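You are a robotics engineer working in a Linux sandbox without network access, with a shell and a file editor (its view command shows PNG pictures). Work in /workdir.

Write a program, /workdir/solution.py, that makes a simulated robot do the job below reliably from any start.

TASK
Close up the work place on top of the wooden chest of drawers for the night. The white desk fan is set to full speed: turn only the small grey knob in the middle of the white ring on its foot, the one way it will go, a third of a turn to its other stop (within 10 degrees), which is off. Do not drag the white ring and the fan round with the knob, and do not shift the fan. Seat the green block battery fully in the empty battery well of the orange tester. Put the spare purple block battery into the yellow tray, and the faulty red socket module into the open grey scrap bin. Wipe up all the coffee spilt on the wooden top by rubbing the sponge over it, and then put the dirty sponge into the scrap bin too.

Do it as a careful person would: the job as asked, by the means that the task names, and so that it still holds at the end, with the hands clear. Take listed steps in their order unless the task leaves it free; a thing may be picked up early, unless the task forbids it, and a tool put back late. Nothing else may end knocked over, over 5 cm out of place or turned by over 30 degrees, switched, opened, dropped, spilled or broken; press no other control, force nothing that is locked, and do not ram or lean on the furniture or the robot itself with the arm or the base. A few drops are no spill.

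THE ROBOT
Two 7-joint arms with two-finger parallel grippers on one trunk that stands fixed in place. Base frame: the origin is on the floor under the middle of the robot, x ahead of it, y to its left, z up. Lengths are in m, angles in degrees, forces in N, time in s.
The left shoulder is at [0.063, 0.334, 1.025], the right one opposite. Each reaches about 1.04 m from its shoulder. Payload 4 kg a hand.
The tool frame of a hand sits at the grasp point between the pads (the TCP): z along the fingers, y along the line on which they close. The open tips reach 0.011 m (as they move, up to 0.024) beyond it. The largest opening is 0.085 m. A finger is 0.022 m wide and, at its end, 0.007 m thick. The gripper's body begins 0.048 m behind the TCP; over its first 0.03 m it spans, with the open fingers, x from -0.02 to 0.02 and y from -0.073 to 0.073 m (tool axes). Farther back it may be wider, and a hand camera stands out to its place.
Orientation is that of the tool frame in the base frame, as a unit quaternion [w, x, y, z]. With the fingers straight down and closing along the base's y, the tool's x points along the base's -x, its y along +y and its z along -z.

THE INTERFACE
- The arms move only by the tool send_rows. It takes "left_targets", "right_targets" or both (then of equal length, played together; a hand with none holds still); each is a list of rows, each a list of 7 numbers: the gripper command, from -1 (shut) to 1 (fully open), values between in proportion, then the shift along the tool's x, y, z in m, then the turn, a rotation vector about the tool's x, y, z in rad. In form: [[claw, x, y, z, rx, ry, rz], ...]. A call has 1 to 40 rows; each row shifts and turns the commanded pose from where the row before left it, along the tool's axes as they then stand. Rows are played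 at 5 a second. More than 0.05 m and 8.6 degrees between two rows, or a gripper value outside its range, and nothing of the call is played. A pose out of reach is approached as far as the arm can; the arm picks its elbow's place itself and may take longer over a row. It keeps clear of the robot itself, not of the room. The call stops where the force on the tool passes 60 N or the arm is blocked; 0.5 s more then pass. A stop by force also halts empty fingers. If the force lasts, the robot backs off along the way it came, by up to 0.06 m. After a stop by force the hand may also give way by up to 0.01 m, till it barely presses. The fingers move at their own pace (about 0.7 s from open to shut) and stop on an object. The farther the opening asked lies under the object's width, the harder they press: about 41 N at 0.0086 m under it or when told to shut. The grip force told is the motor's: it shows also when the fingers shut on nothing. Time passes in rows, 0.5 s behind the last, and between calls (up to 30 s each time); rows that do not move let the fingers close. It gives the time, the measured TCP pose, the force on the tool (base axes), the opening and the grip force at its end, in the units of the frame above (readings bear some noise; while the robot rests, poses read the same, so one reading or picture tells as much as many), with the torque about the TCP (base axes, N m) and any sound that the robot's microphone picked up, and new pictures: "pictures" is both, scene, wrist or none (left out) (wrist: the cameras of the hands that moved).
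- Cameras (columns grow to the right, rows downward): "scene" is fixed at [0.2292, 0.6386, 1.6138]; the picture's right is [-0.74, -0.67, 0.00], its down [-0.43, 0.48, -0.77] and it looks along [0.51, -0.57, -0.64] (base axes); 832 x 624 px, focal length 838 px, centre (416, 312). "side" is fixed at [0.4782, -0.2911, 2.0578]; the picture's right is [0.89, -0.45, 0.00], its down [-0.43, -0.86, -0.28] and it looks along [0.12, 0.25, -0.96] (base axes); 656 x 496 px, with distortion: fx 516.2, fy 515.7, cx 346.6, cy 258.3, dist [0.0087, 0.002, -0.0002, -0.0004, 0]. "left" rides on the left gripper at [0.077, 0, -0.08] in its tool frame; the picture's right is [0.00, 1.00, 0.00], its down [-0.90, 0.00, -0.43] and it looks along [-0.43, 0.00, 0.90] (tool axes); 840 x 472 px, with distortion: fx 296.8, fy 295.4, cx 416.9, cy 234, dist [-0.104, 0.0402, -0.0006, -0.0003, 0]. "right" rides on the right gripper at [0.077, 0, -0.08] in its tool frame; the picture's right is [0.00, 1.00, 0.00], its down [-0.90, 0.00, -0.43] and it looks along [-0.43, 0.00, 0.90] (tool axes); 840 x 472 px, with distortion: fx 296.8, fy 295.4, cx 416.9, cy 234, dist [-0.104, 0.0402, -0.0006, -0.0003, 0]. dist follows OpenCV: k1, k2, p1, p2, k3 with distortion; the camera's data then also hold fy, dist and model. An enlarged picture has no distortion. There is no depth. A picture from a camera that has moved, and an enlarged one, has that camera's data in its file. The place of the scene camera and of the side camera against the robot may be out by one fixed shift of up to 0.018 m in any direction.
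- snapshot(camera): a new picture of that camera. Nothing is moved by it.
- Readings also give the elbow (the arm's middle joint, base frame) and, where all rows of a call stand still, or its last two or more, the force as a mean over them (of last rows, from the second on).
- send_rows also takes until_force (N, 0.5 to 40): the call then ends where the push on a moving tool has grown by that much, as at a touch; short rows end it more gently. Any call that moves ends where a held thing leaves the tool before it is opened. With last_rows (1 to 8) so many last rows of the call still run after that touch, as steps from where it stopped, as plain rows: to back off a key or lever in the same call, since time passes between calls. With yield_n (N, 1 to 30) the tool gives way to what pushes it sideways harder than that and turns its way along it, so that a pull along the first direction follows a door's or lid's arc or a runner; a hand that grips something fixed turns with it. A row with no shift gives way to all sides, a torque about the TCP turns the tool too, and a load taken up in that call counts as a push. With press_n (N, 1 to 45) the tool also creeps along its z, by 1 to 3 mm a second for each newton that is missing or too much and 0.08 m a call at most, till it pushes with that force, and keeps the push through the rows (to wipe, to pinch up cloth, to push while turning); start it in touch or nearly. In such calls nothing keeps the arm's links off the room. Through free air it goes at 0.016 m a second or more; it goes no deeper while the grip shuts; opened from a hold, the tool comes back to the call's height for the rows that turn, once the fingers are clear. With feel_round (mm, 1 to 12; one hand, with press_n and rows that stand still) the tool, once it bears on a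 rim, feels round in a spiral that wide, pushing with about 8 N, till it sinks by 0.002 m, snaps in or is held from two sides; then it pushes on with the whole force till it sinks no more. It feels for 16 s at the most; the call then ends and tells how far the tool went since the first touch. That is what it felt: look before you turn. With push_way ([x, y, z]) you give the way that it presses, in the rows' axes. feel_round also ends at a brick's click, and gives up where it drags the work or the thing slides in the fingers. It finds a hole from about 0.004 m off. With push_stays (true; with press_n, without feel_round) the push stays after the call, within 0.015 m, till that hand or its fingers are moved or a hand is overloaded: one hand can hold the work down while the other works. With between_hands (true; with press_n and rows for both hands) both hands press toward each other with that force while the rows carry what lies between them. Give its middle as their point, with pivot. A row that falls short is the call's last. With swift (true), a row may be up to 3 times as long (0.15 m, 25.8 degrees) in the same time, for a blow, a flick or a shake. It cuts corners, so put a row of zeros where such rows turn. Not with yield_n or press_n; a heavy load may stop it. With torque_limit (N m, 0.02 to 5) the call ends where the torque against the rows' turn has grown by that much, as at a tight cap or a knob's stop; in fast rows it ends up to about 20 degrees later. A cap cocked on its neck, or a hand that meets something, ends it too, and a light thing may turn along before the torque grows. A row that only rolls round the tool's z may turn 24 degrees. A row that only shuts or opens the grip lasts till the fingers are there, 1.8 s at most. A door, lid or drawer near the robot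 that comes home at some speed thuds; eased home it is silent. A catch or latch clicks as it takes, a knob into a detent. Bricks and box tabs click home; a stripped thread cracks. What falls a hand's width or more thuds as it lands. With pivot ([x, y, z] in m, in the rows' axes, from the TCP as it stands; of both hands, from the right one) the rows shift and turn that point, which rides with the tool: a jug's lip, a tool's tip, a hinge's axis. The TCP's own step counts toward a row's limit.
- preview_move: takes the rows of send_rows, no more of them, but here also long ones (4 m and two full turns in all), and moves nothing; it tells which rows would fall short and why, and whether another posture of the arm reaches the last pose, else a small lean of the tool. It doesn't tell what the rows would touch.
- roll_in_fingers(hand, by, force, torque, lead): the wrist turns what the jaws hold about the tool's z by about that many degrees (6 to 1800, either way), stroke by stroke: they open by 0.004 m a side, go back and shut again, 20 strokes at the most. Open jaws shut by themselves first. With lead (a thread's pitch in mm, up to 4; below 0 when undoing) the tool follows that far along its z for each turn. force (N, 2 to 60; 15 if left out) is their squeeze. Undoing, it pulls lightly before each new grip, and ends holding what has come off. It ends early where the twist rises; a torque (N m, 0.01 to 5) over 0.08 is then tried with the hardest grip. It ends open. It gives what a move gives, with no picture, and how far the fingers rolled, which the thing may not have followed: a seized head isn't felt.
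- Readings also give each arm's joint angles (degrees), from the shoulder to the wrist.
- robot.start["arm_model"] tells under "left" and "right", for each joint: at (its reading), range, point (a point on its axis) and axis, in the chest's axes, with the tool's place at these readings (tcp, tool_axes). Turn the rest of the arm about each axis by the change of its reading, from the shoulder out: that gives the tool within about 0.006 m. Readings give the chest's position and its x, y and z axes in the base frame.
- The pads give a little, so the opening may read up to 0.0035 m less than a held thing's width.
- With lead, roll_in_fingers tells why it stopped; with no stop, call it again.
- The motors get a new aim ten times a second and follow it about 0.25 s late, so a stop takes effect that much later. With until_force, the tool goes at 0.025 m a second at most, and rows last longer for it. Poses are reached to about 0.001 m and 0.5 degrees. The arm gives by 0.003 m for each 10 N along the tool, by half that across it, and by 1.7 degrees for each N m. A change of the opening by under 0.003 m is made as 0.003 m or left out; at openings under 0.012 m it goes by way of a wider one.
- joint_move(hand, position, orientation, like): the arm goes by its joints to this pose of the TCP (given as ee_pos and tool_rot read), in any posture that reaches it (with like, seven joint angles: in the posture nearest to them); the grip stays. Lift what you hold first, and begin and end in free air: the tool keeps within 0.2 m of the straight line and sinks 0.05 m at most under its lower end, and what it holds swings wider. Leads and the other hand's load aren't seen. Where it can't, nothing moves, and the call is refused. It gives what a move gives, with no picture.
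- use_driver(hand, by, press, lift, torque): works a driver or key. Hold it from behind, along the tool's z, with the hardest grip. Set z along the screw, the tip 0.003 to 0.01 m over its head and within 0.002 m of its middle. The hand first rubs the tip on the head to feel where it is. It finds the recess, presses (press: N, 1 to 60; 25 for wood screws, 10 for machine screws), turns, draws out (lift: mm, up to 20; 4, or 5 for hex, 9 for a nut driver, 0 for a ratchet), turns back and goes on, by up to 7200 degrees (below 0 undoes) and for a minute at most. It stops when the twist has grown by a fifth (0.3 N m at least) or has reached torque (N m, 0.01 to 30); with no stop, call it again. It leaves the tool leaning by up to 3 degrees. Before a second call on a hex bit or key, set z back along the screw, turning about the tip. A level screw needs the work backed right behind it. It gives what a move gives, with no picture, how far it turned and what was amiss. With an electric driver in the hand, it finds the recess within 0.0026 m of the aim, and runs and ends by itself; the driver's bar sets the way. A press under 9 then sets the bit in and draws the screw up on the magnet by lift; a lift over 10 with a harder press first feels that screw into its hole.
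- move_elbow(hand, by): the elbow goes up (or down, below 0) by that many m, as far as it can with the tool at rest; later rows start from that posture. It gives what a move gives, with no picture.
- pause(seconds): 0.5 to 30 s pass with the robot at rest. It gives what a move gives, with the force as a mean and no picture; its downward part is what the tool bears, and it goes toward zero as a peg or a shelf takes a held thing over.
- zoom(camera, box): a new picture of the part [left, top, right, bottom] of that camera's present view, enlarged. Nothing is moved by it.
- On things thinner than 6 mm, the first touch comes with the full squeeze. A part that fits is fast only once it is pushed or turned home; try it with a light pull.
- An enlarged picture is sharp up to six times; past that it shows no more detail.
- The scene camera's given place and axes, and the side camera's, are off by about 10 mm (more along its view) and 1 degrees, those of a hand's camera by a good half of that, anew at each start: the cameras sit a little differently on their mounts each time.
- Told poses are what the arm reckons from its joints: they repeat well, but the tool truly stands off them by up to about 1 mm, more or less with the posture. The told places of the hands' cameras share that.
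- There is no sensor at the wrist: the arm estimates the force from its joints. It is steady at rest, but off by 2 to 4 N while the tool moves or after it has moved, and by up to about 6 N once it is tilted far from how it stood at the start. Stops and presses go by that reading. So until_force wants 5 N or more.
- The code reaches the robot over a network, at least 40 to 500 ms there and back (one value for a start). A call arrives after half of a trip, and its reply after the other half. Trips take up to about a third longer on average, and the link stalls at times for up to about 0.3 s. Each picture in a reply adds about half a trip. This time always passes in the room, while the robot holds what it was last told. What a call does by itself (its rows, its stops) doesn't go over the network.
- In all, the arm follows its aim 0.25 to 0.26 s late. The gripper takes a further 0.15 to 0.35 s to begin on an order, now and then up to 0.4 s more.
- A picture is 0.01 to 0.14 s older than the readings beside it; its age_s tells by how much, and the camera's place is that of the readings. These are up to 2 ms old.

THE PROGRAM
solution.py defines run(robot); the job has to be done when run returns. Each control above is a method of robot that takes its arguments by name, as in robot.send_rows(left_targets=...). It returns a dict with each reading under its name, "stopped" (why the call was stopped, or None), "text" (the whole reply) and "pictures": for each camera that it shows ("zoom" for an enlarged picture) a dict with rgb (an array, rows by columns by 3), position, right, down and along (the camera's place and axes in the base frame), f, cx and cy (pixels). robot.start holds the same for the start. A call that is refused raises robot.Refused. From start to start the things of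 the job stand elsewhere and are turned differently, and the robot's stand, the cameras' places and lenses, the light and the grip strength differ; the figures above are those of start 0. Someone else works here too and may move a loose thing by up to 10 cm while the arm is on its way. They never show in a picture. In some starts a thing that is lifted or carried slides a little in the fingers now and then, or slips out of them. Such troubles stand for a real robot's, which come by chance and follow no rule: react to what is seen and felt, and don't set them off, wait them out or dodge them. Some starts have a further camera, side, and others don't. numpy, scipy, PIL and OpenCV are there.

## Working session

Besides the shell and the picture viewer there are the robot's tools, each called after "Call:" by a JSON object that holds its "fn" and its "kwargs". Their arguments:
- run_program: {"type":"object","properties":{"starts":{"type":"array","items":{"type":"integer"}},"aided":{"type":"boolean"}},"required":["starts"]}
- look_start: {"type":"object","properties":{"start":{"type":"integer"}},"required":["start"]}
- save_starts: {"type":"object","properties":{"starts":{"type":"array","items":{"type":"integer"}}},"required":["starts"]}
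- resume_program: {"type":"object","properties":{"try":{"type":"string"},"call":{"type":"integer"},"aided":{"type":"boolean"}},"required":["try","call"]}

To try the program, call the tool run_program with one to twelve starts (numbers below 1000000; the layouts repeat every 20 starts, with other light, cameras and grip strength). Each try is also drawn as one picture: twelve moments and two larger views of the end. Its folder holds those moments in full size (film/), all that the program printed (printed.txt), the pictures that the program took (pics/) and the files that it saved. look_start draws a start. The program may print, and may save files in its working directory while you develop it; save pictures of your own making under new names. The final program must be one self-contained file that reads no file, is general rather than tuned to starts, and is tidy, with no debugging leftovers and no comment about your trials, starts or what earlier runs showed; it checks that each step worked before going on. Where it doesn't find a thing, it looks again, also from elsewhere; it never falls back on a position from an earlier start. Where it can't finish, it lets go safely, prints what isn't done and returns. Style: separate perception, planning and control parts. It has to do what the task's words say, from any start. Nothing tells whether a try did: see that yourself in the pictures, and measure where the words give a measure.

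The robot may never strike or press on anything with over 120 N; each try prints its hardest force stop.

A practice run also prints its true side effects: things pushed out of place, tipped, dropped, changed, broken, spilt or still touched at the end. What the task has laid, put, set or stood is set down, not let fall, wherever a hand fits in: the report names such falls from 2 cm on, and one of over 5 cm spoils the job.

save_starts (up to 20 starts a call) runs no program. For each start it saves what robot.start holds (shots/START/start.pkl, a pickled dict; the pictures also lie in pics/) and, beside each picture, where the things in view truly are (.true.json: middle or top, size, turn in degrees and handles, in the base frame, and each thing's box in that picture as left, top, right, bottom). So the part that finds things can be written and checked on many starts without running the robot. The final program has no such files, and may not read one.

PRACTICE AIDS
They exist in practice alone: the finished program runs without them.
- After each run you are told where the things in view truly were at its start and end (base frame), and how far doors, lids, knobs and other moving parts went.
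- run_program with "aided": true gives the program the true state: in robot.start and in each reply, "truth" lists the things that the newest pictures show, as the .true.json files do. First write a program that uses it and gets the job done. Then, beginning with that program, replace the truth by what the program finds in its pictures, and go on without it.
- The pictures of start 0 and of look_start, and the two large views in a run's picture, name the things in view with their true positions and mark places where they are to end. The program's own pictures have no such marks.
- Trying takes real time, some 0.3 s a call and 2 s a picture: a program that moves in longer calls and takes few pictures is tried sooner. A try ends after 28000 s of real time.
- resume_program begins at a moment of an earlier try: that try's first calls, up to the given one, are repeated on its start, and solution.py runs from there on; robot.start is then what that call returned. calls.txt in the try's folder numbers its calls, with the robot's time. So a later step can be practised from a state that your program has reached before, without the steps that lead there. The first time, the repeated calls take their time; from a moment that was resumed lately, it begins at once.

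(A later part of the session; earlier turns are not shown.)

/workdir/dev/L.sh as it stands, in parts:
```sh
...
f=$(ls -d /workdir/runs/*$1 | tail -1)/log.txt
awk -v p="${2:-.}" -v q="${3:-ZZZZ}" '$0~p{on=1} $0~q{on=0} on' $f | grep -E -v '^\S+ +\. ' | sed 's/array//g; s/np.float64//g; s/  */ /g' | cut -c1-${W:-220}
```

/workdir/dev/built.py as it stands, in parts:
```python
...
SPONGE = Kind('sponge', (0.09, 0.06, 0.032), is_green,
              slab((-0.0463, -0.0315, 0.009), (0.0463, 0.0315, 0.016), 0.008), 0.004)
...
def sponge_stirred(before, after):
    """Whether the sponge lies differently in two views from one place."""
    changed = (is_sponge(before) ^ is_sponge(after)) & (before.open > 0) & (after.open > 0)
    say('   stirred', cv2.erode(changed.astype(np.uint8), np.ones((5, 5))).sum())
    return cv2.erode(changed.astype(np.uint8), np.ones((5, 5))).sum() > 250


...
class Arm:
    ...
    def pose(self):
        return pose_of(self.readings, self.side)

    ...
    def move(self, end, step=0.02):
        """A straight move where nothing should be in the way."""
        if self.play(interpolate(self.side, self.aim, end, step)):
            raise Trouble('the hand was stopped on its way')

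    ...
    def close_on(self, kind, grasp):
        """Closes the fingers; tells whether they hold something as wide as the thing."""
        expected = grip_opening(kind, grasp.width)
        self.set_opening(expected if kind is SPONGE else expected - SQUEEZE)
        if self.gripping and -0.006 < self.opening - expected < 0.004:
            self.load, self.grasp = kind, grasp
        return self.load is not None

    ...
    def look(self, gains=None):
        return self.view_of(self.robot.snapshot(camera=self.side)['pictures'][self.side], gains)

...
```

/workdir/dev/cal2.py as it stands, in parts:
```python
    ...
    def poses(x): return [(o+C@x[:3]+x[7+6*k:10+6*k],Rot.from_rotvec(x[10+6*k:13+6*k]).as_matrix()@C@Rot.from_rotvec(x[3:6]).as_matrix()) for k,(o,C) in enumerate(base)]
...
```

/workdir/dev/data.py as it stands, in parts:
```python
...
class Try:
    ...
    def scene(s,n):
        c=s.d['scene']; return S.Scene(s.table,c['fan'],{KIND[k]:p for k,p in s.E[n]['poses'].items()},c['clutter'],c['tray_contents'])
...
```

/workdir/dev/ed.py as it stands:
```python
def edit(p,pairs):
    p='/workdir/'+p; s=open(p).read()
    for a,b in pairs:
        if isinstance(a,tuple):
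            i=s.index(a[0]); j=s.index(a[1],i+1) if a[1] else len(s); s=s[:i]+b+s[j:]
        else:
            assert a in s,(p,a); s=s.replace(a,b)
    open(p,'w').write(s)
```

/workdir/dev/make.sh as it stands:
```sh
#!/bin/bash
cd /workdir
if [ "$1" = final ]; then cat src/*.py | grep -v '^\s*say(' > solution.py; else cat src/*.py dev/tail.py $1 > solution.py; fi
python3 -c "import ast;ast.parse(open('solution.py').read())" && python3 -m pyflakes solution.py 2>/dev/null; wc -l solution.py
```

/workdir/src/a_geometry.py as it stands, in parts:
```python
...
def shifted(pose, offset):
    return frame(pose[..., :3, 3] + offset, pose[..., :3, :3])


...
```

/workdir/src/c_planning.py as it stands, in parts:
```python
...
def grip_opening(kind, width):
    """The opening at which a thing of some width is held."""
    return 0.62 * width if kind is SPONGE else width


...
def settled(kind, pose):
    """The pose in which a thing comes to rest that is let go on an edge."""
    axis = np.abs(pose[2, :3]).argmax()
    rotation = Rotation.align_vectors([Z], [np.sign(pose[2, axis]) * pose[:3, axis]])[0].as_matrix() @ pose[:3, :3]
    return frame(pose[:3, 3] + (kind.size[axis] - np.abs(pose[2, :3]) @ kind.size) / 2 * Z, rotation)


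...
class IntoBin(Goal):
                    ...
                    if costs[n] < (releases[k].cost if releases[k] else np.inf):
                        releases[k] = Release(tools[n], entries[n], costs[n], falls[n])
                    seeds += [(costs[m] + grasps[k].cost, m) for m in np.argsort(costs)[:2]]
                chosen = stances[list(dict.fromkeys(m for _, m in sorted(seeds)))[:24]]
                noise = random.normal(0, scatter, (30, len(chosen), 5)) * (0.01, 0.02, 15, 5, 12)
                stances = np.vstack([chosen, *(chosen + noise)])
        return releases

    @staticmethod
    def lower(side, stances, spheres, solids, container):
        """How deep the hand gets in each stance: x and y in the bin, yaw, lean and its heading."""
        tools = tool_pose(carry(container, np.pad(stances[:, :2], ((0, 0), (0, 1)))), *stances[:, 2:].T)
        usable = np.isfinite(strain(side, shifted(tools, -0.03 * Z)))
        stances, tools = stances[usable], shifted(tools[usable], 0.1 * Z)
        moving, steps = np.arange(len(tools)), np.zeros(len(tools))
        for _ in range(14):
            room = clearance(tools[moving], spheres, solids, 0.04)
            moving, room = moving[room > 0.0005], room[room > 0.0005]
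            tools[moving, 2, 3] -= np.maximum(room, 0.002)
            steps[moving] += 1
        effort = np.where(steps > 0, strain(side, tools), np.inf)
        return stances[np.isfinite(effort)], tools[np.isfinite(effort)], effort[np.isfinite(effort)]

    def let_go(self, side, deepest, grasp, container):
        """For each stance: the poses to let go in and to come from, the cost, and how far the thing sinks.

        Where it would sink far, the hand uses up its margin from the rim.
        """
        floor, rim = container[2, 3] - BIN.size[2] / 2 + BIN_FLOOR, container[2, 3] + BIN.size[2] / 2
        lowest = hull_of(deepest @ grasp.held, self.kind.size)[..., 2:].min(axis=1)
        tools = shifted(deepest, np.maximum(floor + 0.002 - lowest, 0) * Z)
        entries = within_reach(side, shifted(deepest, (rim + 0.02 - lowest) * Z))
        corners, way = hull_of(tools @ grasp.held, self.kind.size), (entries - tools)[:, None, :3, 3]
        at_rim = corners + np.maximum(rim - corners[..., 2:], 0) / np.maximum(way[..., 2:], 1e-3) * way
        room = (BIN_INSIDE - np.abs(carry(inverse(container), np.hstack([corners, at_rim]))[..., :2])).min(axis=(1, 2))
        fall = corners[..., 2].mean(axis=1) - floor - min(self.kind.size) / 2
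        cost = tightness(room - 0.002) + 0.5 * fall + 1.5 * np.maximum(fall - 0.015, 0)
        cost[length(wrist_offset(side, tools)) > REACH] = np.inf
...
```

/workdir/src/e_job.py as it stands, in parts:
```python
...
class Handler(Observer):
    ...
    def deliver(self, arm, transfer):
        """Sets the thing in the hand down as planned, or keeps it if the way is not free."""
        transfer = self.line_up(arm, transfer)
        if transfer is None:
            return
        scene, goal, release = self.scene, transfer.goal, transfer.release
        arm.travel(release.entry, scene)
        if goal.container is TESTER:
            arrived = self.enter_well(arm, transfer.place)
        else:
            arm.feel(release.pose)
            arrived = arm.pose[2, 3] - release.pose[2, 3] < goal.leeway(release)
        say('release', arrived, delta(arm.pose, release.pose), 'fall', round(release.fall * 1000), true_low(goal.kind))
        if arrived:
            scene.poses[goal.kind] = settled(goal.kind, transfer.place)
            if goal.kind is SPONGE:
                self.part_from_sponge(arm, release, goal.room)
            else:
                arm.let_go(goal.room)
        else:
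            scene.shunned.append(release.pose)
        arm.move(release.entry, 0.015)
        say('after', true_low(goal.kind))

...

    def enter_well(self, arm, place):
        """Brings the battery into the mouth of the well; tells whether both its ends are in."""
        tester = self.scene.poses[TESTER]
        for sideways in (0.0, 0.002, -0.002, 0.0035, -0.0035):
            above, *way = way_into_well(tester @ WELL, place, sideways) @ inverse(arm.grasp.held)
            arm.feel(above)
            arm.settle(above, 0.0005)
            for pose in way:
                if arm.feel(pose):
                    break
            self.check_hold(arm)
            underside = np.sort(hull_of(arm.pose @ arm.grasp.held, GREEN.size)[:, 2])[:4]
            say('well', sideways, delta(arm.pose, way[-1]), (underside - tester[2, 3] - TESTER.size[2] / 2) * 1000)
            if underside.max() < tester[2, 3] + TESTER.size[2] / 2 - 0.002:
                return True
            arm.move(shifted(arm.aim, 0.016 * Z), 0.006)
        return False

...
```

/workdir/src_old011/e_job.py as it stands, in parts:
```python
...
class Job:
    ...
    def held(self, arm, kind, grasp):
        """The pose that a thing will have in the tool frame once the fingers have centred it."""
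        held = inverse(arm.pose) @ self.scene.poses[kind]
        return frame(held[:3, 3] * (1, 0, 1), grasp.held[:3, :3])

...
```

Call:
{"fn": "run_program", "kwargs": {"starts": [209,212,218,207,204,213,216,201], "aided": true}}

```text
start 209: the program ran to its end; ended at 434 s after 275 calls; force stops 0; side effects: none; picture: runs/028_start209/film.png
truly, at the start (base frame, m): desk fan speed dial middle [0.697, -0.363, 0.887], turned to 120.0 degrees (shut 0.0, open 120.0); block battery middle [0.639, -0.133, 0.848], turned 117.0 degrees; battery well top [0.681, -0.065, 0.86], turned 180.0 degrees; block battery middle [0.762, -0.178, 0.848], turned 24.0 degrees; parts tray middle [0.84, -0.02, 0.848], turned -90.0 degrees; socket module middle [0.575, 0.092, 0.849], turned -80.0 degrees; scrap bin middle [0.828, 0.271, 0.902], turned -176.0 degrees; sponge middle [0.604, 0.285, 0.856]; tester switch middle [0.624, -0.024, 0.881], slid to 0.0 (shut 0.0, open 0.016)
truly, at the end (base frame, m): desk fan speed dial middle [0.697, -0.363, 0.887], turned to 0.3 degrees (shut 0.0, open 120.0); block battery middle [0.639, -0.133, 0.848], turned 117.0 degrees; battery well top [0.681, -0.065, 0.86], turned 180.0 degrees; block battery middle [0.762, -0.178, 0.848], turned 24.0 degrees; parts tray middle [0.84, -0.02, 0.848], turned -90.0 degrees; socket module middle [0.575, 0.092, 0.849], turned -80.0 degrees; scrap bin middle [0.828, 0.271, 0.902], turned -176.0 degrees; sponge middle [0.597, 0.284, 0.856]; silver terminal screw middle [0.567, 0.107, 0.858], turned to 0.0 degrees (shut 0.0, open 720.0); kitchen scale tare button middle [0.584, 0.465, 0.859], slid to -0.0 (shut 0.0, open 0.002); brass terminal screw middle [0.573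, 0.075, 0.858], turned to 0.0 degrees (shut 0.0, open 720.0); desk fan vanes middle [0.724, -0.371, 1.105], turned to 500563.0 degrees (shut 0.0, open 180.0); kitchen scale middle [0.67, 0.52, 0.849], turned -90.0 degrees; top left drawer unit drawer middle [0.698, 0.344, 0.675], slid to 0.0 (shut 0.0, open 0.353); tester switch middle [0.624, -0.024, 0.881], slid to 0.0 (shut 0.0, open 0.016); desk fan middle [0.765, -0.382, 1.039], turned -105.0 degrees
truly, parts that move: desk fan speed dial turns from 0 (shut) to 120 (open) degrees: 120 at the start, 0.3 to 120 on the way, 0.3 at the end; tester switch slides from 0 (shut) to 16 (open) mm: 0 at the start, 0 to 0 on the way, 0 at the end; desk fan vanes turns from 0 (shut) to 180 (open) degrees: 109788 at the start, 109788 to 500563 on the way, 500563 at the end; kitchen scale tare button slides from 0 (shut) to 2 (open) mm: -0 at the start, -0 to -0 on the way, -0 at the end; silver terminal screw turns from 0 (shut) to 720 (open) degrees: 0 at the start, 0 to 0 on the way, 0 at the end; brass terminal screw turns from 0 (shut) to 720 (open) degrees: 0 at the start, 0 to 0 on the way, 0 at the end; top left drawer unit drawer slides from 0 (shut) to 353 (open) mm: 0 at the start, 0 to 0 on the way, 0 at the end; top right drawer unit drawer slides from 0 (shut) to 353 (open) mm: 0 at the start, 0 to 0 on the way, 0 at the end

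start 212: the program ran to its end; ended at 452 s after 262 calls; force stops 0; side effects: none; picture: runs/028_start212/film.png
truly, at the start (base frame, m): desk fan speed dial middle [0.697, -0.463, 0.887], turned to 120.0 degrees (shut 0.0, open 120.0); block battery middle [0.562, -0.367, 0.848], turned -15.0 degrees; battery well top [0.681, -0.165, 0.86], turned 180.0 degrees; block battery middle [0.676, -0.258, 0.848], turned 154.0 degrees; parts tray middle [0.84, -0.12, 0.848], turned -90.0 degrees; socket module middle [0.76, -0.059, 0.849], turned 53.0 degrees; scrap bin middle [0.92, 0.144, 0.902], turned 0.0 degrees; sponge middle [0.669, 0.204, 0.856]; tester switch middle [0.624, -0.124, 0.881], slid to 0.0 (shut 0.0, open 0.016)
truly, at the end (base frame, m): desk fan speed dial middle [0.697, -0.463, 0.887], turned to 0.3 degrees (shut 0.0, open 120.0); block battery middle [0.562, -0.367, 0.848], turned -15.0 degrees; battery well top [0.681, -0.165, 0.86], turned 180.0 degrees; block battery middle [0.676, -0.258, 0.848], turned 154.0 degrees; parts tray middle [0.84, -0.12, 0.848], turned -90.0 degrees; socket module middle [0.76, -0.059, 0.849], turned 53.0 degrees; scrap bin middle [0.92, 0.144, 0.902], turned 0.0 degrees; sponge middle [0.67, 0.209, 0.856]; kitchen scale tare button middle [0.584, 0.365, 0.859], slid to -0.0 (shut 0.0, open 0.002); kitchen scale middle [0.67, 0.42, 0.849], turned -90.0 degrees; top left drawer unit drawer middle [0.698, 0.244, 0.675], slid to 0.0 (shut 0.0, open 0.353); desk fan vanes middle [0.724, -0.471, 1.105], turned to 511522.4 degrees (shut 0.0, open 180.0); desk fan middle [0.764, -0.482, 1.039], turned -105.0 degrees; tester switch middle [0.624, -0.124, 0.881], slid to 0.0 (shut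 0.0, open 0.016); continuity tester middle [0.65, -0.14, 0.861], turned 180.0 degrees
truly, parts that move: desk fan speed dial turns from 0 (shut) to 120 (open) degrees: 120 at the start, 0.3 to 120 on the way, 0.3 at the end; tester switch slides from 0 (shut) to 16 (open) mm: 0 at the start, 0 to 0 on the way, 0 at the end; desk fan vanes turns from 0 (shut) to 180 (open) degrees: 108903 at the start, 108903 to 511522 on the way, 511522 at the end; kitchen scale tare button slides from 0 (shut) to 2 (open) mm: -0 at the start, -0 to -0 on the way, -0 at the end; top left drawer unit drawer slides from 0 (shut) to 353 (open) mm: 0 at the start, 0 to 0 on the way, 0 at the end; brass terminal screw turns from 0 (shut) to 720 (open) degrees: 0 at the start, 0 to 0 on the way, 0 at the end; silver terminal screw turns from 0 (shut) to 720 (open) degrees: 0 at the start, 0 to 0 on the way, 0 at the end; top right drawer unit drawer slides from 0 (shut) to 353 (open) mm: 0 at the start, 0 to 0 on the way, 0 at the end

start 218: the program ran to its end; ended at 479 s after 307 calls; force stops 0; side effects: none; picture: runs/028_start218/film.png
truly, at the start (base frame, m): desk fan speed dial middle [0.697, -0.463, 0.887], turned to 120.0 degrees (shut 0.0, open 120.0); block battery middle [0.599, -0.277, 0.848], turned -121.0 degrees; battery well top [0.681, -0.165, 0.86], turned 180.0 degrees; block battery middle [0.681, -0.264, 0.848], turned 49.0 degrees; parts tray middle [0.84, -0.12, 0.848], turned -90.0 degrees; socket module middle [0.754, -0.139, 0.849], turned 89.0 degrees; scrap bin middle [0.815, 0.131, 0.902], turned 1.0 degrees; sponge middle [0.624, 0.26, 0.856]; tester switch middle [0.624, -0.124, 0.881], slid to 0.0 (shut 0.0,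 open 0.016)
truly, at the end (base frame, m): desk fan speed dial middle [0.697, -0.463, 0.887], turned to 0.1 degrees (shut 0.0, open 120.0); block battery middle [0.599, -0.277, 0.848], turned -121.0 degrees; battery well top [0.681, -0.165, 0.86], turned 180.0 degrees; block battery middle [0.681, -0.264, 0.848], turned 49.0 degrees; parts tray middle [0.84, -0.12, 0.848], turned -90.0 degrees; socket module middle [0.754, -0.139, 0.849], turned 89.0 degrees; scrap bin middle [0.815, 0.131, 0.902], turned 1.0 degrees; sponge middle [0.598, -0.029, 0.856]; tester switch middle [0.624, -0.124, 0.881], slid to 0.0 (shut 0.0, open 0.016); continuity tester middle [0.65, -0.14, 0.861], turned 180.0 degrees; brass terminal screw middle [0.759, -0.123, 0.858], turned to 0.0 degrees (shut 0.0, open 720.0); silver terminal screw middle [0.759, -0.156, 0.858], turned to 0.0 degrees (shut 0.0, open 720.0); box screw middle [0.834, -0.119, 0.844], turned -161.0 degrees; kitchen scale tare button middle [0.584, 0.365, 0.859], slid to -0.0 (shut 0.0, open 0.002); kitchen scale middle [0.67, 0.42, 0.849], turned -90.0 degrees; top left drawer unit drawer middle [0.698, 0.244, 0.675], slid to 0.0 (shut 0.0, open 0.353)
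truly, parts that move: desk fan speed dial turns from 0 (shut) to 120 (open) degrees: 120 at the start, 0.1 to 120 on the way, 0.1 at the end; tester switch slides from 0 (shut) to 16 (open) mm: 0 at the start, 0 to 0 on the way, 0 at the end; desk fan vanes turns from 0 (shut) to 180 (open) degrees: 105913 at the start, 105913 to 456017 on the way, 456017 at the end; kitchen scale tare button slides from 0 (shut) to 2 (open) mm: -0 at the start, -0 to -0 on the way, -0 at the end; top left drawer unit drawer slides from 0 (shut) to 353 (open) mm: 0 at the start, 0 to 0 on the way, 0 at the end; brass terminal screw turns from 0 (shut) to 720 (open) degrees: 0 at the start, 0 to 0 on the way, 0 at the end; silver terminal screw turns from 0 (shut) to 720 (open) degrees: 0 at the start, 0 to 0 on the way, 0 at the end; top right drawer unit drawer slides from 0 (shut) to 353 (open) mm: 0 at the start, 0 to 0 on the way, 0 at the end

start 207: the program ran to its end; ended at 416 s after 270 calls; force stops 0; side effects: none; picture: runs/028_start207/film.png
truly, at the start (base frame, m): desk fan speed dial middle [0.697, -0.413, 0.887], turned to 120.0 degrees (shut 0.0, open 120.0); block battery middle [0.727, -0.006, 0.848], turned 6.0 degrees; battery well top [0.681, -0.115, 0.86], turned 180.0 degrees; block battery middle [0.799, -0.232, 0.848], turned -121.0 degrees; parts tray middle [0.84, -0.07, 0.848], turned -90.0 degrees; socket module middle [0.658, -0.004, 0.849], turned 32.0 degrees; scrap bin middle [0.903, 0.165, 0.902], turned -170.0 degrees; sponge middle [0.629, 0.306, 0.856]; tester switch middle [0.624, -0.074, 0.881], slid to 0.0 (shut 0.0, open 0.016)
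truly, at the end (base frame, m): desk fan speed dial middle [0.697, -0.413, 0.887], turned to 0.0 degrees (shut 0.0, open 120.0); block battery middle [0.727, -0.006, 0.848], turned 6.0 degrees; battery well top [0.681, -0.115, 0.86], turned 180.0 degrees; block battery middle [0.799, -0.232, 0.848], turned -121.0 degrees; parts tray middle [0.84, -0.07, 0.848], turned -90.0 degrees; socket module middle [0.658, -0.004, 0.849], turned 32.0 degrees; scrap bin middle [0.903, 0.165, 0.902], turned -170.0 degrees; sponge middle [0.633, 0.304, 0.856]; kitchen scale tare button middle [0.584, 0.415, 0.859], slid to -0.0 (shut 0.0, open 0.002); kitchen scale middle [0.67, 0.47, 0.849], turned -90.0 degrees; desk fan vanes middle [0.724, -0.421, 1.105], turned to 469736.6 degrees (shut 0.0, open 180.0); top left drawer unit drawer middle [0.698, 0.294, 0.675], slid to 0.0 (shut 0.0, open 0.353); desk fan middle [0.765, -0.432, 1.039], turned -105.0 degrees; silver terminal screw middle [0.647, -0.017, 0.858], turned to 0.0 degrees (shut 0.0, open 720.0); tester switch middle [0.624, -0.074, 0.881], slid to 0.0 (shut 0.0, open 0.016); continuity tester middle [0.65, -0.09, 0.861], turned 180.0 degrees
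truly, parts that move: desk fan speed dial turns from 0 (shut) to 120 (open) degrees: 120 at the start, -0 to 120 on the way, 0 at the end; tester switch slides from 0 (shut) to 16 (open) mm: 0 at the start, 0 to 0 on the way, 0 at the end; desk fan vanes turns from 0 (shut) to 180 (open) degrees: 109830 at the start, 109830 to 469737 on the way, 469737 at the end; kitchen scale tare button slides from 0 (shut) to 2 (open) mm: -0 at the start, -0 to -0 on the way, -0 at the end; top left drawer unit drawer slides from 0 (shut) to 353 (open) mm: 0 at the start, 0 to 0 on the way, 0 at the end; brass terminal screw turns from 0 (shut) to 720 (open) degrees: 0 at the start, 0 to 0 on the way, 0 at the end; silver terminal screw turns from 0 (shut) to 720 (open) degrees: 0 at the start, 0 to 0 on the way, 0 at the end; top right drawer unit drawer slides from 0 (shut) to 353 (open) mm: 0 at the start, 0 to 0 on the way, 0 at the end

start 204: the program ran to its end; ended at 549 s after 338 calls; force stops 0; side effects: none; picture: runs/028_start204/film.png
truly, at the start (base frame, m): desk fan speed dial middle [0.697, -0.413, 0.887], turned to 120.0 degrees (shut 0.0, open 120.0); block battery middle [0.582, -0.229, 0.848], turned 175.0 degrees; battery well top [0.681, -0.115, 0.86], turned 180.0 degrees; block battery middle [0.661, -0.205, 0.848], turned 170.0 degrees; parts tray middle [0.84, -0.07, 0.848], turned -90.0 degrees; socket module middle [0.68, 0.028, 0.849], turned -158.0 degrees; scrap bin middle [0.865, 0.145, 0.902], turned -98.0 degrees; sponge middle [0.58, 0.284, 0.856]; tester switch middle [0.624, -0.074, 0.881], slid to 0.0 (shut 0.0, open 0.016)
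truly, at the end (base frame, m): desk fan speed dial middle [0.697, -0.413, 0.887], turned to 0.0 degrees (shut 0.0, open 120.0); block battery middle [0.582, -0.229, 0.848], turned 175.0 degrees; battery well top [0.681, -0.115, 0.86], turned 180.0 degrees; block battery middle [0.661, -0.205, 0.848], turned 170.0 degrees; parts tray middle [0.84, -0.07, 0.848], turned -90.0 degrees; socket module middle [0.68, 0.028, 0.849], turned -158.0 degrees; scrap bin middle [0.865, 0.145, 0.902], turned -98.0 degrees; sponge middle [0.596, 0.27, 0.856]; kitchen scale tare button middle [0.584, 0.415, 0.859], slid to -0.0 (shut 0.0, open 0.002); kitchen scale middle [0.67, 0.47, 0.849], turned -90.0 degrees; desk fan vanes middle [0.724, -0.421, 1.105], turned to 499731.7 degrees (shut 0.0, open 180.0); top left drawer unit drawer middle [0.698, 0.294, 0.675], slid to 0.0 (shut 0.0, open 0.353); desk fan middle [0.764, -0.432, 1.039], turned -105.0 degrees; tester switch middle [0.624, -0.074, 0.881], slid to 0.0 (shut 0.0, open 0.016); continuity tester middle [0.65, -0.09, 0.861], turned 180.0 degrees; box screw middle [0.834, -0.069, 0.844], turned -161.0 degrees
truly, parts that move: desk fan speed dial turns from 0 (shut) to 120 (open) degrees: 120 at the start, -0 to 120 on the way, 0 at the end; tester switch slides from 0 (shut) to 16 (open) mm: 0 at the start, 0 to 0 on the way, 0 at the end; desk fan vanes turns from 0 (shut) to 180 (open) degrees: 108693 at the start, 108693 to 499732 on the way, 499732 at the end; kitchen scale tare button slides from 0 (shut) to 2 (open) mm: -0 at the start, -0 to -0 on the way, -0 at the end; top left drawer unit drawer slides from 0 (shut) to 353 (open) mm: 0 at the start, 0 to 0 on the way, 0 at the end; brass terminal screw turns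 from 0 (shut) to 720 (open) degrees: 0 at the start, 0 to 0 on the way, 0 at the end; silver terminal screw turns from 0 (shut) to 720 (open) degrees: 0 at the start, 0 to 0 on the way, 0 at the end; top right drawer unit drawer slides from 0 (shut) to 353 (open) mm: 0 at the start, 0 to 0 on the way, 0 at the end

start 213: the program ran to its end; ended at 487 s after 298 calls; force stops 0; side effects: none; picture: runs/028_start213/film.png
truly, at the start (base frame, m): desk fan speed dial middle [0.697, -0.363, 0.887], turned to 120.0 degrees (shut 0.0, open 120.0); block battery middle [0.668, -0.175, 0.848], turned -19.0 degrees; battery well top [0.681, -0.065, 0.86], turned 180.0 degrees; block battery middle [0.742, -0.187, 0.848], turned -18.0 degrees; parts tray middle [0.84, -0.02, 0.848], turned -90.0 degrees; socket module middle [0.655, 0.079, 0.849], turned 106.0 degrees; scrap bin middle [0.868, 0.231, 0.902], turned -6.0 degrees; sponge middle [0.687, 0.357, 0.856]; desk fan vanes middle [0.724, -0.371, 1.105], turned to 48397.1 degrees (shut 0.0, open 180.0); tester switch middle [0.624, -0.024, 0.881], slid to 0.0 (shut 0.0, open 0.016); continuity tester middle [0.65, -0.04, 0.861], turned 180.0 degrees; desk fan middle [0.765, -0.382, 1.039], turned -105.0 degrees
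truly, at the end (base frame, m): desk fan speed dial middle [0.697, -0.363, 0.887], turned to 0.0 degrees (shut 0.0, open 120.0); block battery middle [0.668, -0.175, 0.848], turned -19.0 degrees; battery well top [0.681, -0.065, 0.86], turned 180.0 degrees; block battery middle [0.742, -0.187, 0.848], turned -18.0 degrees; parts tray middle [0.84, -0.02, 0.848], turned -90.0 degrees; socket module middle [0.655, 0.079, 0.849], turned 106.0 degrees; scrap bin middle [0.868, 0.231, 0.902], turned -6.0 degrees; sponge middle [0.701, 0.351, 0.856]; kitchen scale tare button middle [0.584, 0.465, 0.859], slid to -0.0 (shut 0.0, open 0.002); kitchen scale middle [0.67, 0.52, 0.849], turned -90.0 degrees; desk fan vanes middle [0.724, -0.371, 1.105], turned to 481743.8 degrees (shut 0.0, open 180.0); top left drawer unit drawer middle [0.698, 0.344, 0.675], slid to 0.0 (shut 0.0, open 0.353); desk fan middle [0.764, -0.382, 1.039], turned -105.0 degrees; tester switch middle [0.624, -0.024, 0.881], slid to 0.0 (shut 0.0, open 0.016); box screw middle [0.834, -0.019, 0.844], turned -161.0 degrees; continuity tester middle [0.65, -0.04, 0.861], turned 180.0 degrees
truly, parts that move: desk fan speed dial turns from 0 (shut) to 120 (open) degrees: 120 at the start, -0 to 120 on the way, 0 at the end; desk fan vanes turns from 0 (shut) to 180 (open) degrees: 48397.1 at the start, 48397.1 to 481744 on the way, 481744 at the end; tester switch slides from 0 (shut) to 16 (open) mm: 0 at the start, 0 to 0 on the way, 0 at the end; kitchen scale tare button slides from 0 (shut) to 2 (open) mm: -0 at the start, -0 to -0 on the way, -0 at the end; brass terminal screw turns from 0 (shut) to 720 (open) degrees: 0 at the start, 0 to 0 on the way, 0 at the end; silver terminal screw turns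 from 0 (shut) to 720 (open) degrees: 0 at the start, 0 to 0 on the way, 0 at the end; top left drawer unit drawer slides from 0 (shut) to 353 (open) mm: 0 at the start, 0 to 0 on the way, 0 at the end; top right drawer unit drawer slides from 0 (shut) to 353 (open) mm: 0 at the start, 0 to 0 on the way, 0 at the end

start 216: the program ran to its end; ended at 382 s after 261 calls; force stops 0; side effects: none; picture: runs/028_start216/film.png
truly, at the start (base frame, m): desk fan speed dial middle [0.697, -0.413, 0.887], turned to 120.0 degrees (shut 0.0, open 120.0); block battery middle [0.579, -0.288, 0.848], turned -99.0 degrees; battery well top [0.681, -0.115, 0.86], turned 180.0 degrees; block battery middle [0.703, -0.209, 0.848], turned 9.0 degrees; parts tray middle [0.84, -0.07, 0.848], turned -90.0 degrees; socket module middle [0.839, 0.035, 0.849], turned 44.0 degrees; scrap bin middle [0.892, 0.216, 0.902], turned 3.0 degrees; sponge middle [0.668, 0.289, 0.856]; tester switch middle [0.624, -0.074, 0.881], slid to 0.0 (shut 0.0, open 0.016)
truly, at the end (base frame, m): desk fan speed dial middle [0.697, -0.413, 0.887], turned to 0.0 degrees (shut 0.0, open 120.0); block battery middle [0.579, -0.288, 0.848], turned -99.0 degrees; battery well top [0.681, -0.115, 0.86], turned 180.0 degrees; block battery middle [0.703, -0.209, 0.848], turned 9.0 degrees; parts tray middle [0.84, -0.07, 0.848], turned -90.0 degrees; socket module middle [0.839, 0.035, 0.849], turned 44.0 degrees; scrap bin middle [0.892, 0.216, 0.902], turned 3.0 degrees; sponge middle [0.667, 0.304, 0.856]; kitchen scale tare button middle [0.584, 0.415, 0.859], slid to -0.0 (shut 0.0, open 0.002); kitchen scale middle [0.67, 0.47, 0.849], turned -90.0 degrees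; desk fan vanes middle [0.724, -0.421, 1.105], turned to 454944.9 degrees (shut 0.0, open 180.0); top left drawer unit drawer middle [0.698, 0.294, 0.675], slid to 0.0 (shut 0.0, open 0.353); desk fan middle [0.765, -0.432, 1.039], turned -105.0 degrees; tester switch middle [0.624, -0.074, 0.881], slid to 0.0 (shut 0.0, open 0.016); continuity tester middle [0.65, -0.09, 0.861], turned 180.0 degrees; box screw middle [0.834, -0.069, 0.844], turned -161.0 degrees
truly, parts that move: desk fan speed dial turns from 0 (shut) to 120 (open) degrees: 120 at the start, -0 to 120 on the way, 0 at the end; tester switch slides from 0 (shut) to 16 (open) mm: 0 at the start, 0 to 0 on the way, 0 at the end; desk fan vanes turns from 0 (shut) to 180 (open) degrees: 109324 at the start, 109324 to 454945 on the way, 454945 at the end; kitchen scale tare button slides from 0 (shut) to 2 (open) mm: -0 at the start, -0 to -0 on the way, -0 at the end; top left drawer unit drawer slides from 0 (shut) to 353 (open) mm: 0 at the start, 0 to 0 on the way, 0 at the end; silver terminal screw turns from 0 (shut) to 720 (open) degrees: 0 at the start, 0 to 0 on the way, 0 at the end; brass terminal screw turns from 0 (shut) to 720 (open) degrees: 0 at the start, 0 to 0 on the way, 0 at the end; top right drawer unit drawer slides from 0 (shut) to 353 (open) mm: 0 at the start, 0 to 0 on the way, 0 at the end

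start 201: the program ran to its end; ended at 608 s after 372 calls; force stops 0; side effects: none; picture: runs/028_start201/film.png
truly, at the start (base frame, m): desk fan speed dial middle [0.697, -0.463, 0.887], turned to 120.0 degrees (shut 0.0, open 120.0); block battery middle [0.622, -0.218, 0.848], turned -5.0 degrees; battery well top [0.681, -0.165, 0.86], turned 180.0 degrees; block battery middle [0.68, -0.055, 0.848], turned 89.0 degrees; parts tray middle [0.84, -0.12, 0.848], turned -90.0 degrees; socket module middle [0.597, -0.026, 0.849], turned 168.0 degrees; scrap bin middle [0.865, 0.096, 0.902], turned 105.0 degrees; sponge middle [0.599, 0.192, 0.856]
truly, at the end (base frame, m): desk fan speed dial middle [0.697, -0.463, 0.887], turned to 0.1 degrees (shut 0.0, open 120.0); block battery middle [0.622, -0.218, 0.848], turned -5.0 degrees; battery well top [0.681, -0.165, 0.86], turned 180.0 degrees; block battery middle [0.68, -0.055, 0.848], turned 89.0 degrees; parts tray middle [0.84, -0.12, 0.848], turned -90.0 degrees; socket module middle [0.597, -0.026, 0.849], turned 168.0 degrees; scrap bin middle [0.865, 0.096, 0.902], turned 105.0 degrees; sponge middle [0.596, -0.341, 0.856]; continuity tester middle [0.65, -0.14, 0.861], turned 180.0 degrees; tester switch middle [0.624, -0.124, 0.881], slid to 0.0 (shut 0.0, open 0.016); desk fan middle [0.764, -0.482, 1.039], turned -105.0 degrees; top right drawer unit drawer middle [0.697, -0.344, 0.675], slid to 0.0 (shut 0.0, open 0.353); desk fan vanes middle [0.724, -0.471, 1.105], turned to 433647.5 degrees (shut 0.0, open 180.0); kitchen scale tare button middle [0.584, 0.365, 0.859], slid to -0.0 (shut 0.0, open 0.002); kitchen scale middle [0.67, 0.42, 0.849], turned -90.0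 degrees; desk fan cord middle [0.917, -0.328, 0.864]
truly, parts that move: desk fan speed dial turns from 0 (shut) to 120 (open) degrees: 120 at the start, 0.1 to 120 on the way, 0.1 at the end; desk fan vanes turns from 0 (shut) to 180 (open) degrees: 82027 at the start, 82027 to 433648 on the way, 433648 at the end; tester switch slides from 0 (shut) to 16 (open) mm: 0 at the start, 0 to 0 on the way, 0 at the end; kitchen scale tare button slides from 0 (shut) to 2 (open) mm: -0 at the start, -0 to -0 on the way, -0 at the end; top left drawer unit drawer slides from 0 (shut) to 353 (open) mm: 0 at the start, 0 to 0 on the way, 0 at the end; brass terminal screw turns from 0 (shut) to 720 (open) degrees: 0 at the start, 0 to 0 on the way, 0 at the end; silver terminal screw turns from 0 (shut) to 720 (open) degrees: 0 at the start, 0 to 0 on the way, 0 at the end; top right drawer unit drawer slides from 0 (shut) to 353 (open) mm: 0 at the start, 0 to 0 on the way, 0 at the end
```

```bash
cd /workdir; for r in runs/028_*; do echo "== $r"; grep -E 'HELD|RUBBED|COFFEE|RESULT|TRY|SLIP|PREVIEW|TANGLED|Trouble|Error' $r/log.txt | sed -E 's/array//g; s/np.float64//g; s/^\[[0-9|]*\] //; s/[][(),.]+ / /g; s/[][()]//g; s/  */ /g' | tr '\n' ';' | sed 's/HELD/\nHELD/g'; echo; done
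```

```text
== runs/028_start201

HELD 0.86 0.0524 3.8 -1 -1 20 0.893;RUBBED 0.86 0.0524 4.0 -1 -1 20 0.879;COFFEE 0.86 1671 ;RESULT 0.86 free 6 0 55 0.856;
HELD 0.86 0.0528 3.9 -2 0 21 0.893;RUBBED 0.86 0.0528 3.4 -1 -1 20 0.879;RESULT 0.86 free 7 1 57 0.856;
HELD 0.91 0.0552 3.2 -1 0 19 0.895;RUBBED 0.91 0.0552 3.6 -0 -1 19 0.879;RESULT 0.91 free 6 2 55 0.856;
HELD 0.86 0.0524 4.0 -2 0 21 0.893;RUBBED 0.86 0.0524 4.3 -0 -1 20 0.878;RESULT 0.86 free 7 1 56 0.856;
HELD 0.78 0.048 4.8 -2 1 24 0.892;RUBBED 0.78 0.048 4.8 -1 -1 23 0.877;RESULT 0.78 free 5 0 57 0.856;
== runs/028_start204

HELD 0.86 0.0528 3.6 -1 -0 20 0.893;RUBBED 0.86 0.0528 3.7 -1 -0 20 0.878;COFFEE 0.86 1575 ;RESULT 0.86 free 7 -0 56 0.856;
HELD 0.86 0.0518 4.3 -2 1 22 0.893;RUBBED 0.86 0.0528 4.0 -1 -0 21 0.878;RESULT 0.86 free 6 0 55 0.856;
HELD 0.91 0.055 3.5 -0 -0 19 0.894;RUBBED 0.91 0.055 3.3 -1 -1 19 0.879;RESULT 0.91 free 7 -0 56 0.856;
HELD 0.86 0.0528 3.2 -0 0 21 0.893;RUBBED 0.86 0.0528 3.7 0 -1 21 0.878;RESULT 0.86 free 8 0 56 0.856;
HELD 0.78 0.048 4.8 -1 0 23 0.892;RUBBED 0.78 0.048 4.9 -1 -0 23 0.876;RESULT 0.78 free 6 -1 56 0.856;
== runs/028_start207

HELD 0.86 0.0523 3.9 -1 -0 22 0.893;RUBBED 0.86 0.0523 4.2 -1 1 22 0.878;COFFEE 0.86 1598 4;RESULT 0.86 free 7 0 57 0.856;
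HELD 0.86 0.0523 4.0 -1 -0 22 0.893;RUBBED 0.86 0.0523 3.9 -0 1 21 0.878;RESULT 0.86 free 6 -1 57 0.856;
HELD 0.91 0.0554 2.5 -2 -0 20 0.894;RUBBED 0.91 0.0554 3.3 -1 -0 19 0.879;RESULT 0.91 free 6 -0 55 0.856;
HELD 0.86 0.0523 3.3 -0 -0 22 0.893;RUBBED 0.86 0.0523 3.4 1 1 22 0.877;RESULT 0.86 free 7 -0 57 0.856;
HELD 0.78 0.0476 4.1 -1 -0 24 0.891;RUBBED 0.78 0.0476 4.5 0 1 24 0.875;RESULT 0.78 free 6 -1 58 0.856;
== runs/028_start209

HELD 0.86 0.0525 3.7 -2 -0 18 0.894;RUBBED 0.86 0.0525 4.7 -1 0 18 0.879;COFFEE 0.86 1581 ;RESULT 0.86 free -1 -0 54 0.856;
HELD 0.86 0.0528 4.6 -1 -0 18 0.894;RUBBED 0.86 0.0528 4.1 -1 0 17 0.878;RESULT 0.86 free -2 0 54 0.856;
HELD 0.91 0.0549 4.0 -1 -0 17 0.894;RUBBED 0.91 0.0549 3.3 -1 0 16 0.88;RESULT 0.91 free -0 -1 53 0.856;
HELD 0.86 0.0525 4.4 -1 -0 18 0.894;RUBBED 0.86 0.0525 4.4 -1 0 18 0.879;RESULT 0.86 free -1 -0 54 0.856;
HELD 0.78 0.0479 5.3 -1 -0 21 0.892;RUBBED 0.78 0.0479 4.9 -1 0 21 0.876;RESULT 0.78 free -0 0 55 0.856;
== runs/028_start212

HELD 0.86 0.0524 4.3 1 1 17 0.894;RUBBED 0.86 0.0524 4.4 1 0 17 0.877;COFFEE 0.86 1683 ;RESULT 0.86 free 1 1 54 0.856;
HELD 0.86 0.0524 3.9 -1 0 19 0.893;RUBBED 0.86 0.0524 4.1 -1 0 18 0.878;RESULT 0.86 free 0 1 55 0.856;
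HELD 0.91 0.0551 3.9 -1 1 18 0.895;RUBBED 0.91 0.0551 3.8 -0 1 16 0.879;RESULT 0.91 free -0 1 54 0.856;
HELD 0.86 0.0524 4.3 -0 0 17 0.894;RUBBED 0.86 0.0524 4.5 0 0 17 0.878;RESULT 0.86 free -1 0 52 0.856;
HELD 0.78 0.0481 4.6 0 -0 20 0.892;RUBBED 0.78 0.0481 5.3 0 1 19 0.876;RESULT 0.78 free -0 1 54 0.856;
== runs/028_start213

HELD 0.86 0.0525 5.0 -0 -0 18 0.894;RUBBED 0.86 0.0525 4.5 -1 -1 17 0.878;COFFEE 0.86 1697 ;RESULT 0.86 free -1 -0 54 0.856;
HELD 0.86 0.0525 4.2 -2 0 17 0.894;RUBBED 0.86 0.0525 4.3 -1 0 17 0.879;RESULT 0.86 free -2 0 54 0.856;
HELD 0.91 0.0555 3.1 -2 -0 16 0.894;RUBBED 0.91 0.0555 3.8 -1 -1 16 0.88;RESULT 0.91 free -2 0 53 0.856;
HELD 0.86 0.0525 4.5 -1 -0 19 0.893;RUBBED 0.86 0.0525 4.3 -1 0 18 0.878;RESULT 0.86 free -1 -1 54 0.856;
HELD 0.78 0.048 4.7 -1 -0 21 0.892;RUBBED 0.78 0.048 5.1 -1 -0 21 0.877;RESULT 0.78 free -2 -0 55 0.856;
== runs/028_start216

HELD 0.86 0.0524 4.7 -0 0 18 0.894;RUBBED 0.86 0.0524 4.5 0 0 17 0.879;COFFEE 0.86 1601 ;RESULT 0.86 free 0 0 55 0.856;
HELD 0.86 0.0524 4.4 0 0 20 0.893;RUBBED 0.86 0.0524 4.3 -0 -1 19 0.877;RESULT 0.86 free 0 1 55 0.856;
HELD 0.91 0.0556 3.5 -1 0 16 0.895;RUBBED 0.91 0.0556 3.6 -1 0 15 0.88;RESULT 0.91 free -0 1 53 0.856;
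HELD 0.86 0.0524 4.0 -0 0 19 0.893;RUBBED 0.86 0.0524 4.2 0 -0 19 0.878;RESULT 0.86 free -0 0 54 0.856;
HELD 0.78 0.048 5.0 -0 0 21 0.892;RUBBED 0.78 0.048 5.2 -1 -1 20 0.877;RESULT 0.78 free -0 1 55 0.856;
== runs/028_start218

HELD 0.86 0.0525 4.2 1 0 19 0.894;RUBBED 0.86 0.0525 4.6 0 -0 19 0.877;COFFEE 0.86 1596 ;RESULT 0.86 free 1 1 55 0.856;
HELD 0.86 0.0525 3.6 -1 -0 22 0.893;RUBBED 0.86 0.0525 3.3 -0 -0 21 0.877;RESULT 0.86 free 7 -1 56 0.856;
HELD 0.91 0.0552 3.7 -0 -1 19 0.894;RUBBED 0.91 0.0552 3.8 -0 -0 18 0.88;RESULT 0.91 free 9 -0 56 0.856;
HELD 0.86 0.0525 3.8 0 0 22 0.893;RUBBED 0.86 0.0525 4.3 -0 -1 21 0.877;RESULT 0.86 free 8 -1 56 0.856;
HELD 0.78 0.0477 4.0 0 -0 24 0.891;RUBBED 0.78 0.0477 4.4 -0 1 23 0.877;RESULT 0.78 free 7 -0 59 0.856;
```

```bash
cd /workdir/dev && python3 - <<'E'
from ed import edit
edit('src/c_planning.py',[('''    """The opening at which a thing of some width is held."""
    return 0.62 * width if kind is SPONGE else width''','''    """The opening at which a thing of some width is held; foam that is squeezed hard would cling."""
    return 0.87 * width if kind is SPONGE else width''')])
edit('src/e_job.py',[
(("        if arrived:\n            scene.poses[goal.kind] = settled","        else:\n            scene.shunned.append(release.pose)"),'''        if arrived and self.let_go(arm, release, goal.room):
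            scene.poses[goal.kind] = settled(goal.kind, transfer.place)
'''),
(("    @staticmethod\n    def part_from_sponge","    def enter_well"),'''    @staticmethod
    def let_go(arm, release, room):
        """Opens the fingers; tells whether the thing has left them.

        Foam that clings to a finger follows it as it opens, and is then raised a little till it comes off.
        """
        if arm.load is not SPONGE:
            arm.let_go(room)
            return True
        way = release.entry[:3, 3] - arm.pose[:3, 3]
        rise = np.clip(0.045 - release.fall - (arm.pose - release.pose)[2, 3], 0.01, 0.022)
        perch = shifted(arm.pose, rise / way[2] * way)
        for _ in range(12):
            arm.let_go(0.002)
            before = arm.look()
            arm.let_go(room)
            if not sponge_stirred(before, arm.look(before.gains)):
                return True
            arm.move(perch)
        return not arm.close_on(SPONGE, arm.grasp)

'''),
])
E
cat t8.py; (timeout 550 python3 t8.py 0 1 2 3 4 5 6 7 8 9 > /tmp/a.txt 2>&1 &  timeout 550 python3 t8.py 10 11 12 13 14 15 16 17 18 19 > /tmp/b.txt 2>&1; wait); cat /tmp/a.txt /tmp/b.txt | grep -i -E 'sponge|stroke|Error' | cut -c1-170
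```

```text
from data import *
import json
def scene_of(s):
    T={}
    for f in sorted(glob.glob(f'/workdir/shots/{s}/pics/*.true.json')):
        for t in json.load(open(f))['things']: T[(t['name'],tuple(t.get('centre',t.get('top'))))]=t
    g=lambda n:[t for t in T.values() if t['name'].endswith(n)]
    K=np.array(g('dial')[0]['centre']); o=np.array([K[0]-.697,K[1]+.413,0]); sc=S.Scene(S.Table(.84,np.array([.54,-.6])+o[:2],np.array([.995,.6])+o[:2]),S.upright(K[0],K[1],.84,-15))
    P=lambda t:S.upright(*t['centre'],t['yaw'])
    st=pickle.load(open(f'/workdir/shots/{s}/start.pkl','rb'))
    b=g('block battery'); c=np.array(g('sponge')[0]['corners']); e=max(c[1]-c[0],c[2]-c[1],key=S.length)
    sc.poses={S.TESTER:S.upright(*(o+[.65,-.09,.8575]),180),S.TRAY:P(g('tray')[0]),S.BIN:S.shifted(P(g('bin')[0]),.0005*S.Z),S.MODULE:S.shifted(P(g('module')[0]),.0005*S.Z),S.GREEN:S.shifted(P(b[0]),.0005*S.Z),S.PURPLE:S.shifted(P(b[1]),.0005*S.Z),S.SPONGE:S.upright(*g('sponge')[0]['centre'],S.heading(e))}
    sc.clutter=[(S.upright(*(o+[.67,.47,.851])),(.234,.174,.022))]; sc.tray_contents=[(S.upright(*(o+[.834,-.069,.845]),20),(.028,.01,.006))]
    gr=S.level_grid(.84,.002).reshape(-1,3); sc.coffee=gr[S.length(gr-(o+[.68,.13,.84]))<.048]
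    return sc
def desc(t):
    if t is None: return 'NONE'
    h=t.grasp.held; lean=np.degrees(np.arccos(-t.release.pose[2,2])); up=np.abs(h[2,:3])
    return f"{t.grasp.side[0]} w{t.grasp.width*1000:.0f} p{np.degrees(np.arccos(min(1,up[2]))):.0f} L{lean:.0f} c{t.cost*1000:.0f} f{t.release.fall*1000:.0f}"
if __name__=='__main__':
  for s in map(int,sys.argv[1:]):
    sc=scene_of(s); o=[]
    for goal in (S.IntoWell(S.GREEN),S.IntoTray(S.PURPLE),S.IntoBin(S.MODULE),S.ForWiping(S.SPONGE),S.IntoBin(S.SPONGE)):
        t0=time.time(); t=S.plan_transfer(goal,sc.poses[goal.kind],sc); x=''
        if t and t.goal is not goal:
            sc.poses[goal.kind]=t.release.pose@t.grasp.held; x='*'+t.grasp.side[0]+' '; t=S.plan_transfer(goal,sc.poses[goal.kind],sc,None,False)
        o.append(x+desc(t)+f' {time.time()-t0:.0f}s')
        if not isinstance(goal,S.ForWiping): del sc.poses[goal.kind]
    print(s,' | '.join(o),flush=True)
    KIND={k.name:k for k in (S.GREEN,S.PURPLE,S.MODULE,S.SPONGE,S.TRAY,S.TESTER,S.BIN)}
AttributeError: module 'built' has no attribute 'GREEN'
```

```bash
cd /workdir/dev && cat /tmp/a.txt /tmp/b.txt | grep -E '^[0-9]' | awk -F'|' '{print substr($1,1,3), $4, "|", $5}'; if grep -q Error /tmp/a.txt; then L="0 1 2 3 4"; M="5 6 7 8 9"; else L="10 11 12 13 14"; M="15 16 17 18 19"; fi; (python3 t8.py $L > /tmp/a.txt 2>&1 & sleep 3; python3 t8.py $M > /tmp/b.txt 2>&1; wait); cat /tmp/a.txt /tmp/b.txt | awk -F'|' '{print substr($1,1,3), $4, "|", $5}'
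```

```text
10   l w60 p12 L12 c6 f0 0s  |  l w60 p15 L42 c50 f30 2s
11   l w60 p0 L0 c6 f0 1s  |  l w60 p15 L32 c34 f24 2s
12   l w60 p0 L0 c6 f0 1s  |  l w60 p15 L40 c48 f30 2s
13   l w60 p0 L0 c6 f0 0s  |  l w60 p15 L28 c14 f14 1s
14   l w60 p12 L12 c6 f0 1s  |  l w60 p15 L43 c53 f30 1s
15   l w60 p24 L24 c7 f0 2s  |  l w60 p15 L27 c12 f11 1s
16   l w60 p0 L0 c6 f0 0s  |  l w60 p15 L32 c36 f25 2s
17   l w60 p0 L0 c6 f0 1s  |  l w60 p0 L36 c38 f26 2s
18   l w60 p24 L24 c10 f0 2s  |  l w60 p15 L18 c8 f5 1s
19   l w60 p0 L0 c6 f0 1s  |  l w60 p15 L36 c47 f30 2s
0 r  l w60 p0 L0 c6 f0 1s  |  l w60 p15 L25 c14 f13 1s
1 *  r w60 p24 L24 c13 f0 2s  |  l w60 p30 L38 c11 f14 1s
2 r  l w60 p12 L12 c6 f0 1s  |  l w60 p0 L41 c48 f30 2s
3 r  l w60 p0 L0 c6 f0 1s  |  l w60 p15 L41 c49 f30 2s
4 r  l w60 p24 L24 c17 f0 2s  |  l w60 p15 L26 c9 f13 1s
5 r  l w60 p12 L12 c22 f0 5s  |  l w60 p15 L25 c11 f10 1s
6 *  l w60 p12 L12 c6 f0 1s  |  l w60 p15 L45 c52 f31 2s
7 *  l w60 p0 L0 c6 f0 0s  |  l w60 p0 L37 c42 f28 2s
8 r  l w60 p24 L24 c11 f0 2s  |  l w60 p30 L36 c9 f12 1s
9 r  l w60 p24 L24 c8 f0 1s  |  l w60 p15 L18 c7 f4 1s
```

```bash
cd /workdir && dev/make.sh
```

```text
2549 solution.py
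```

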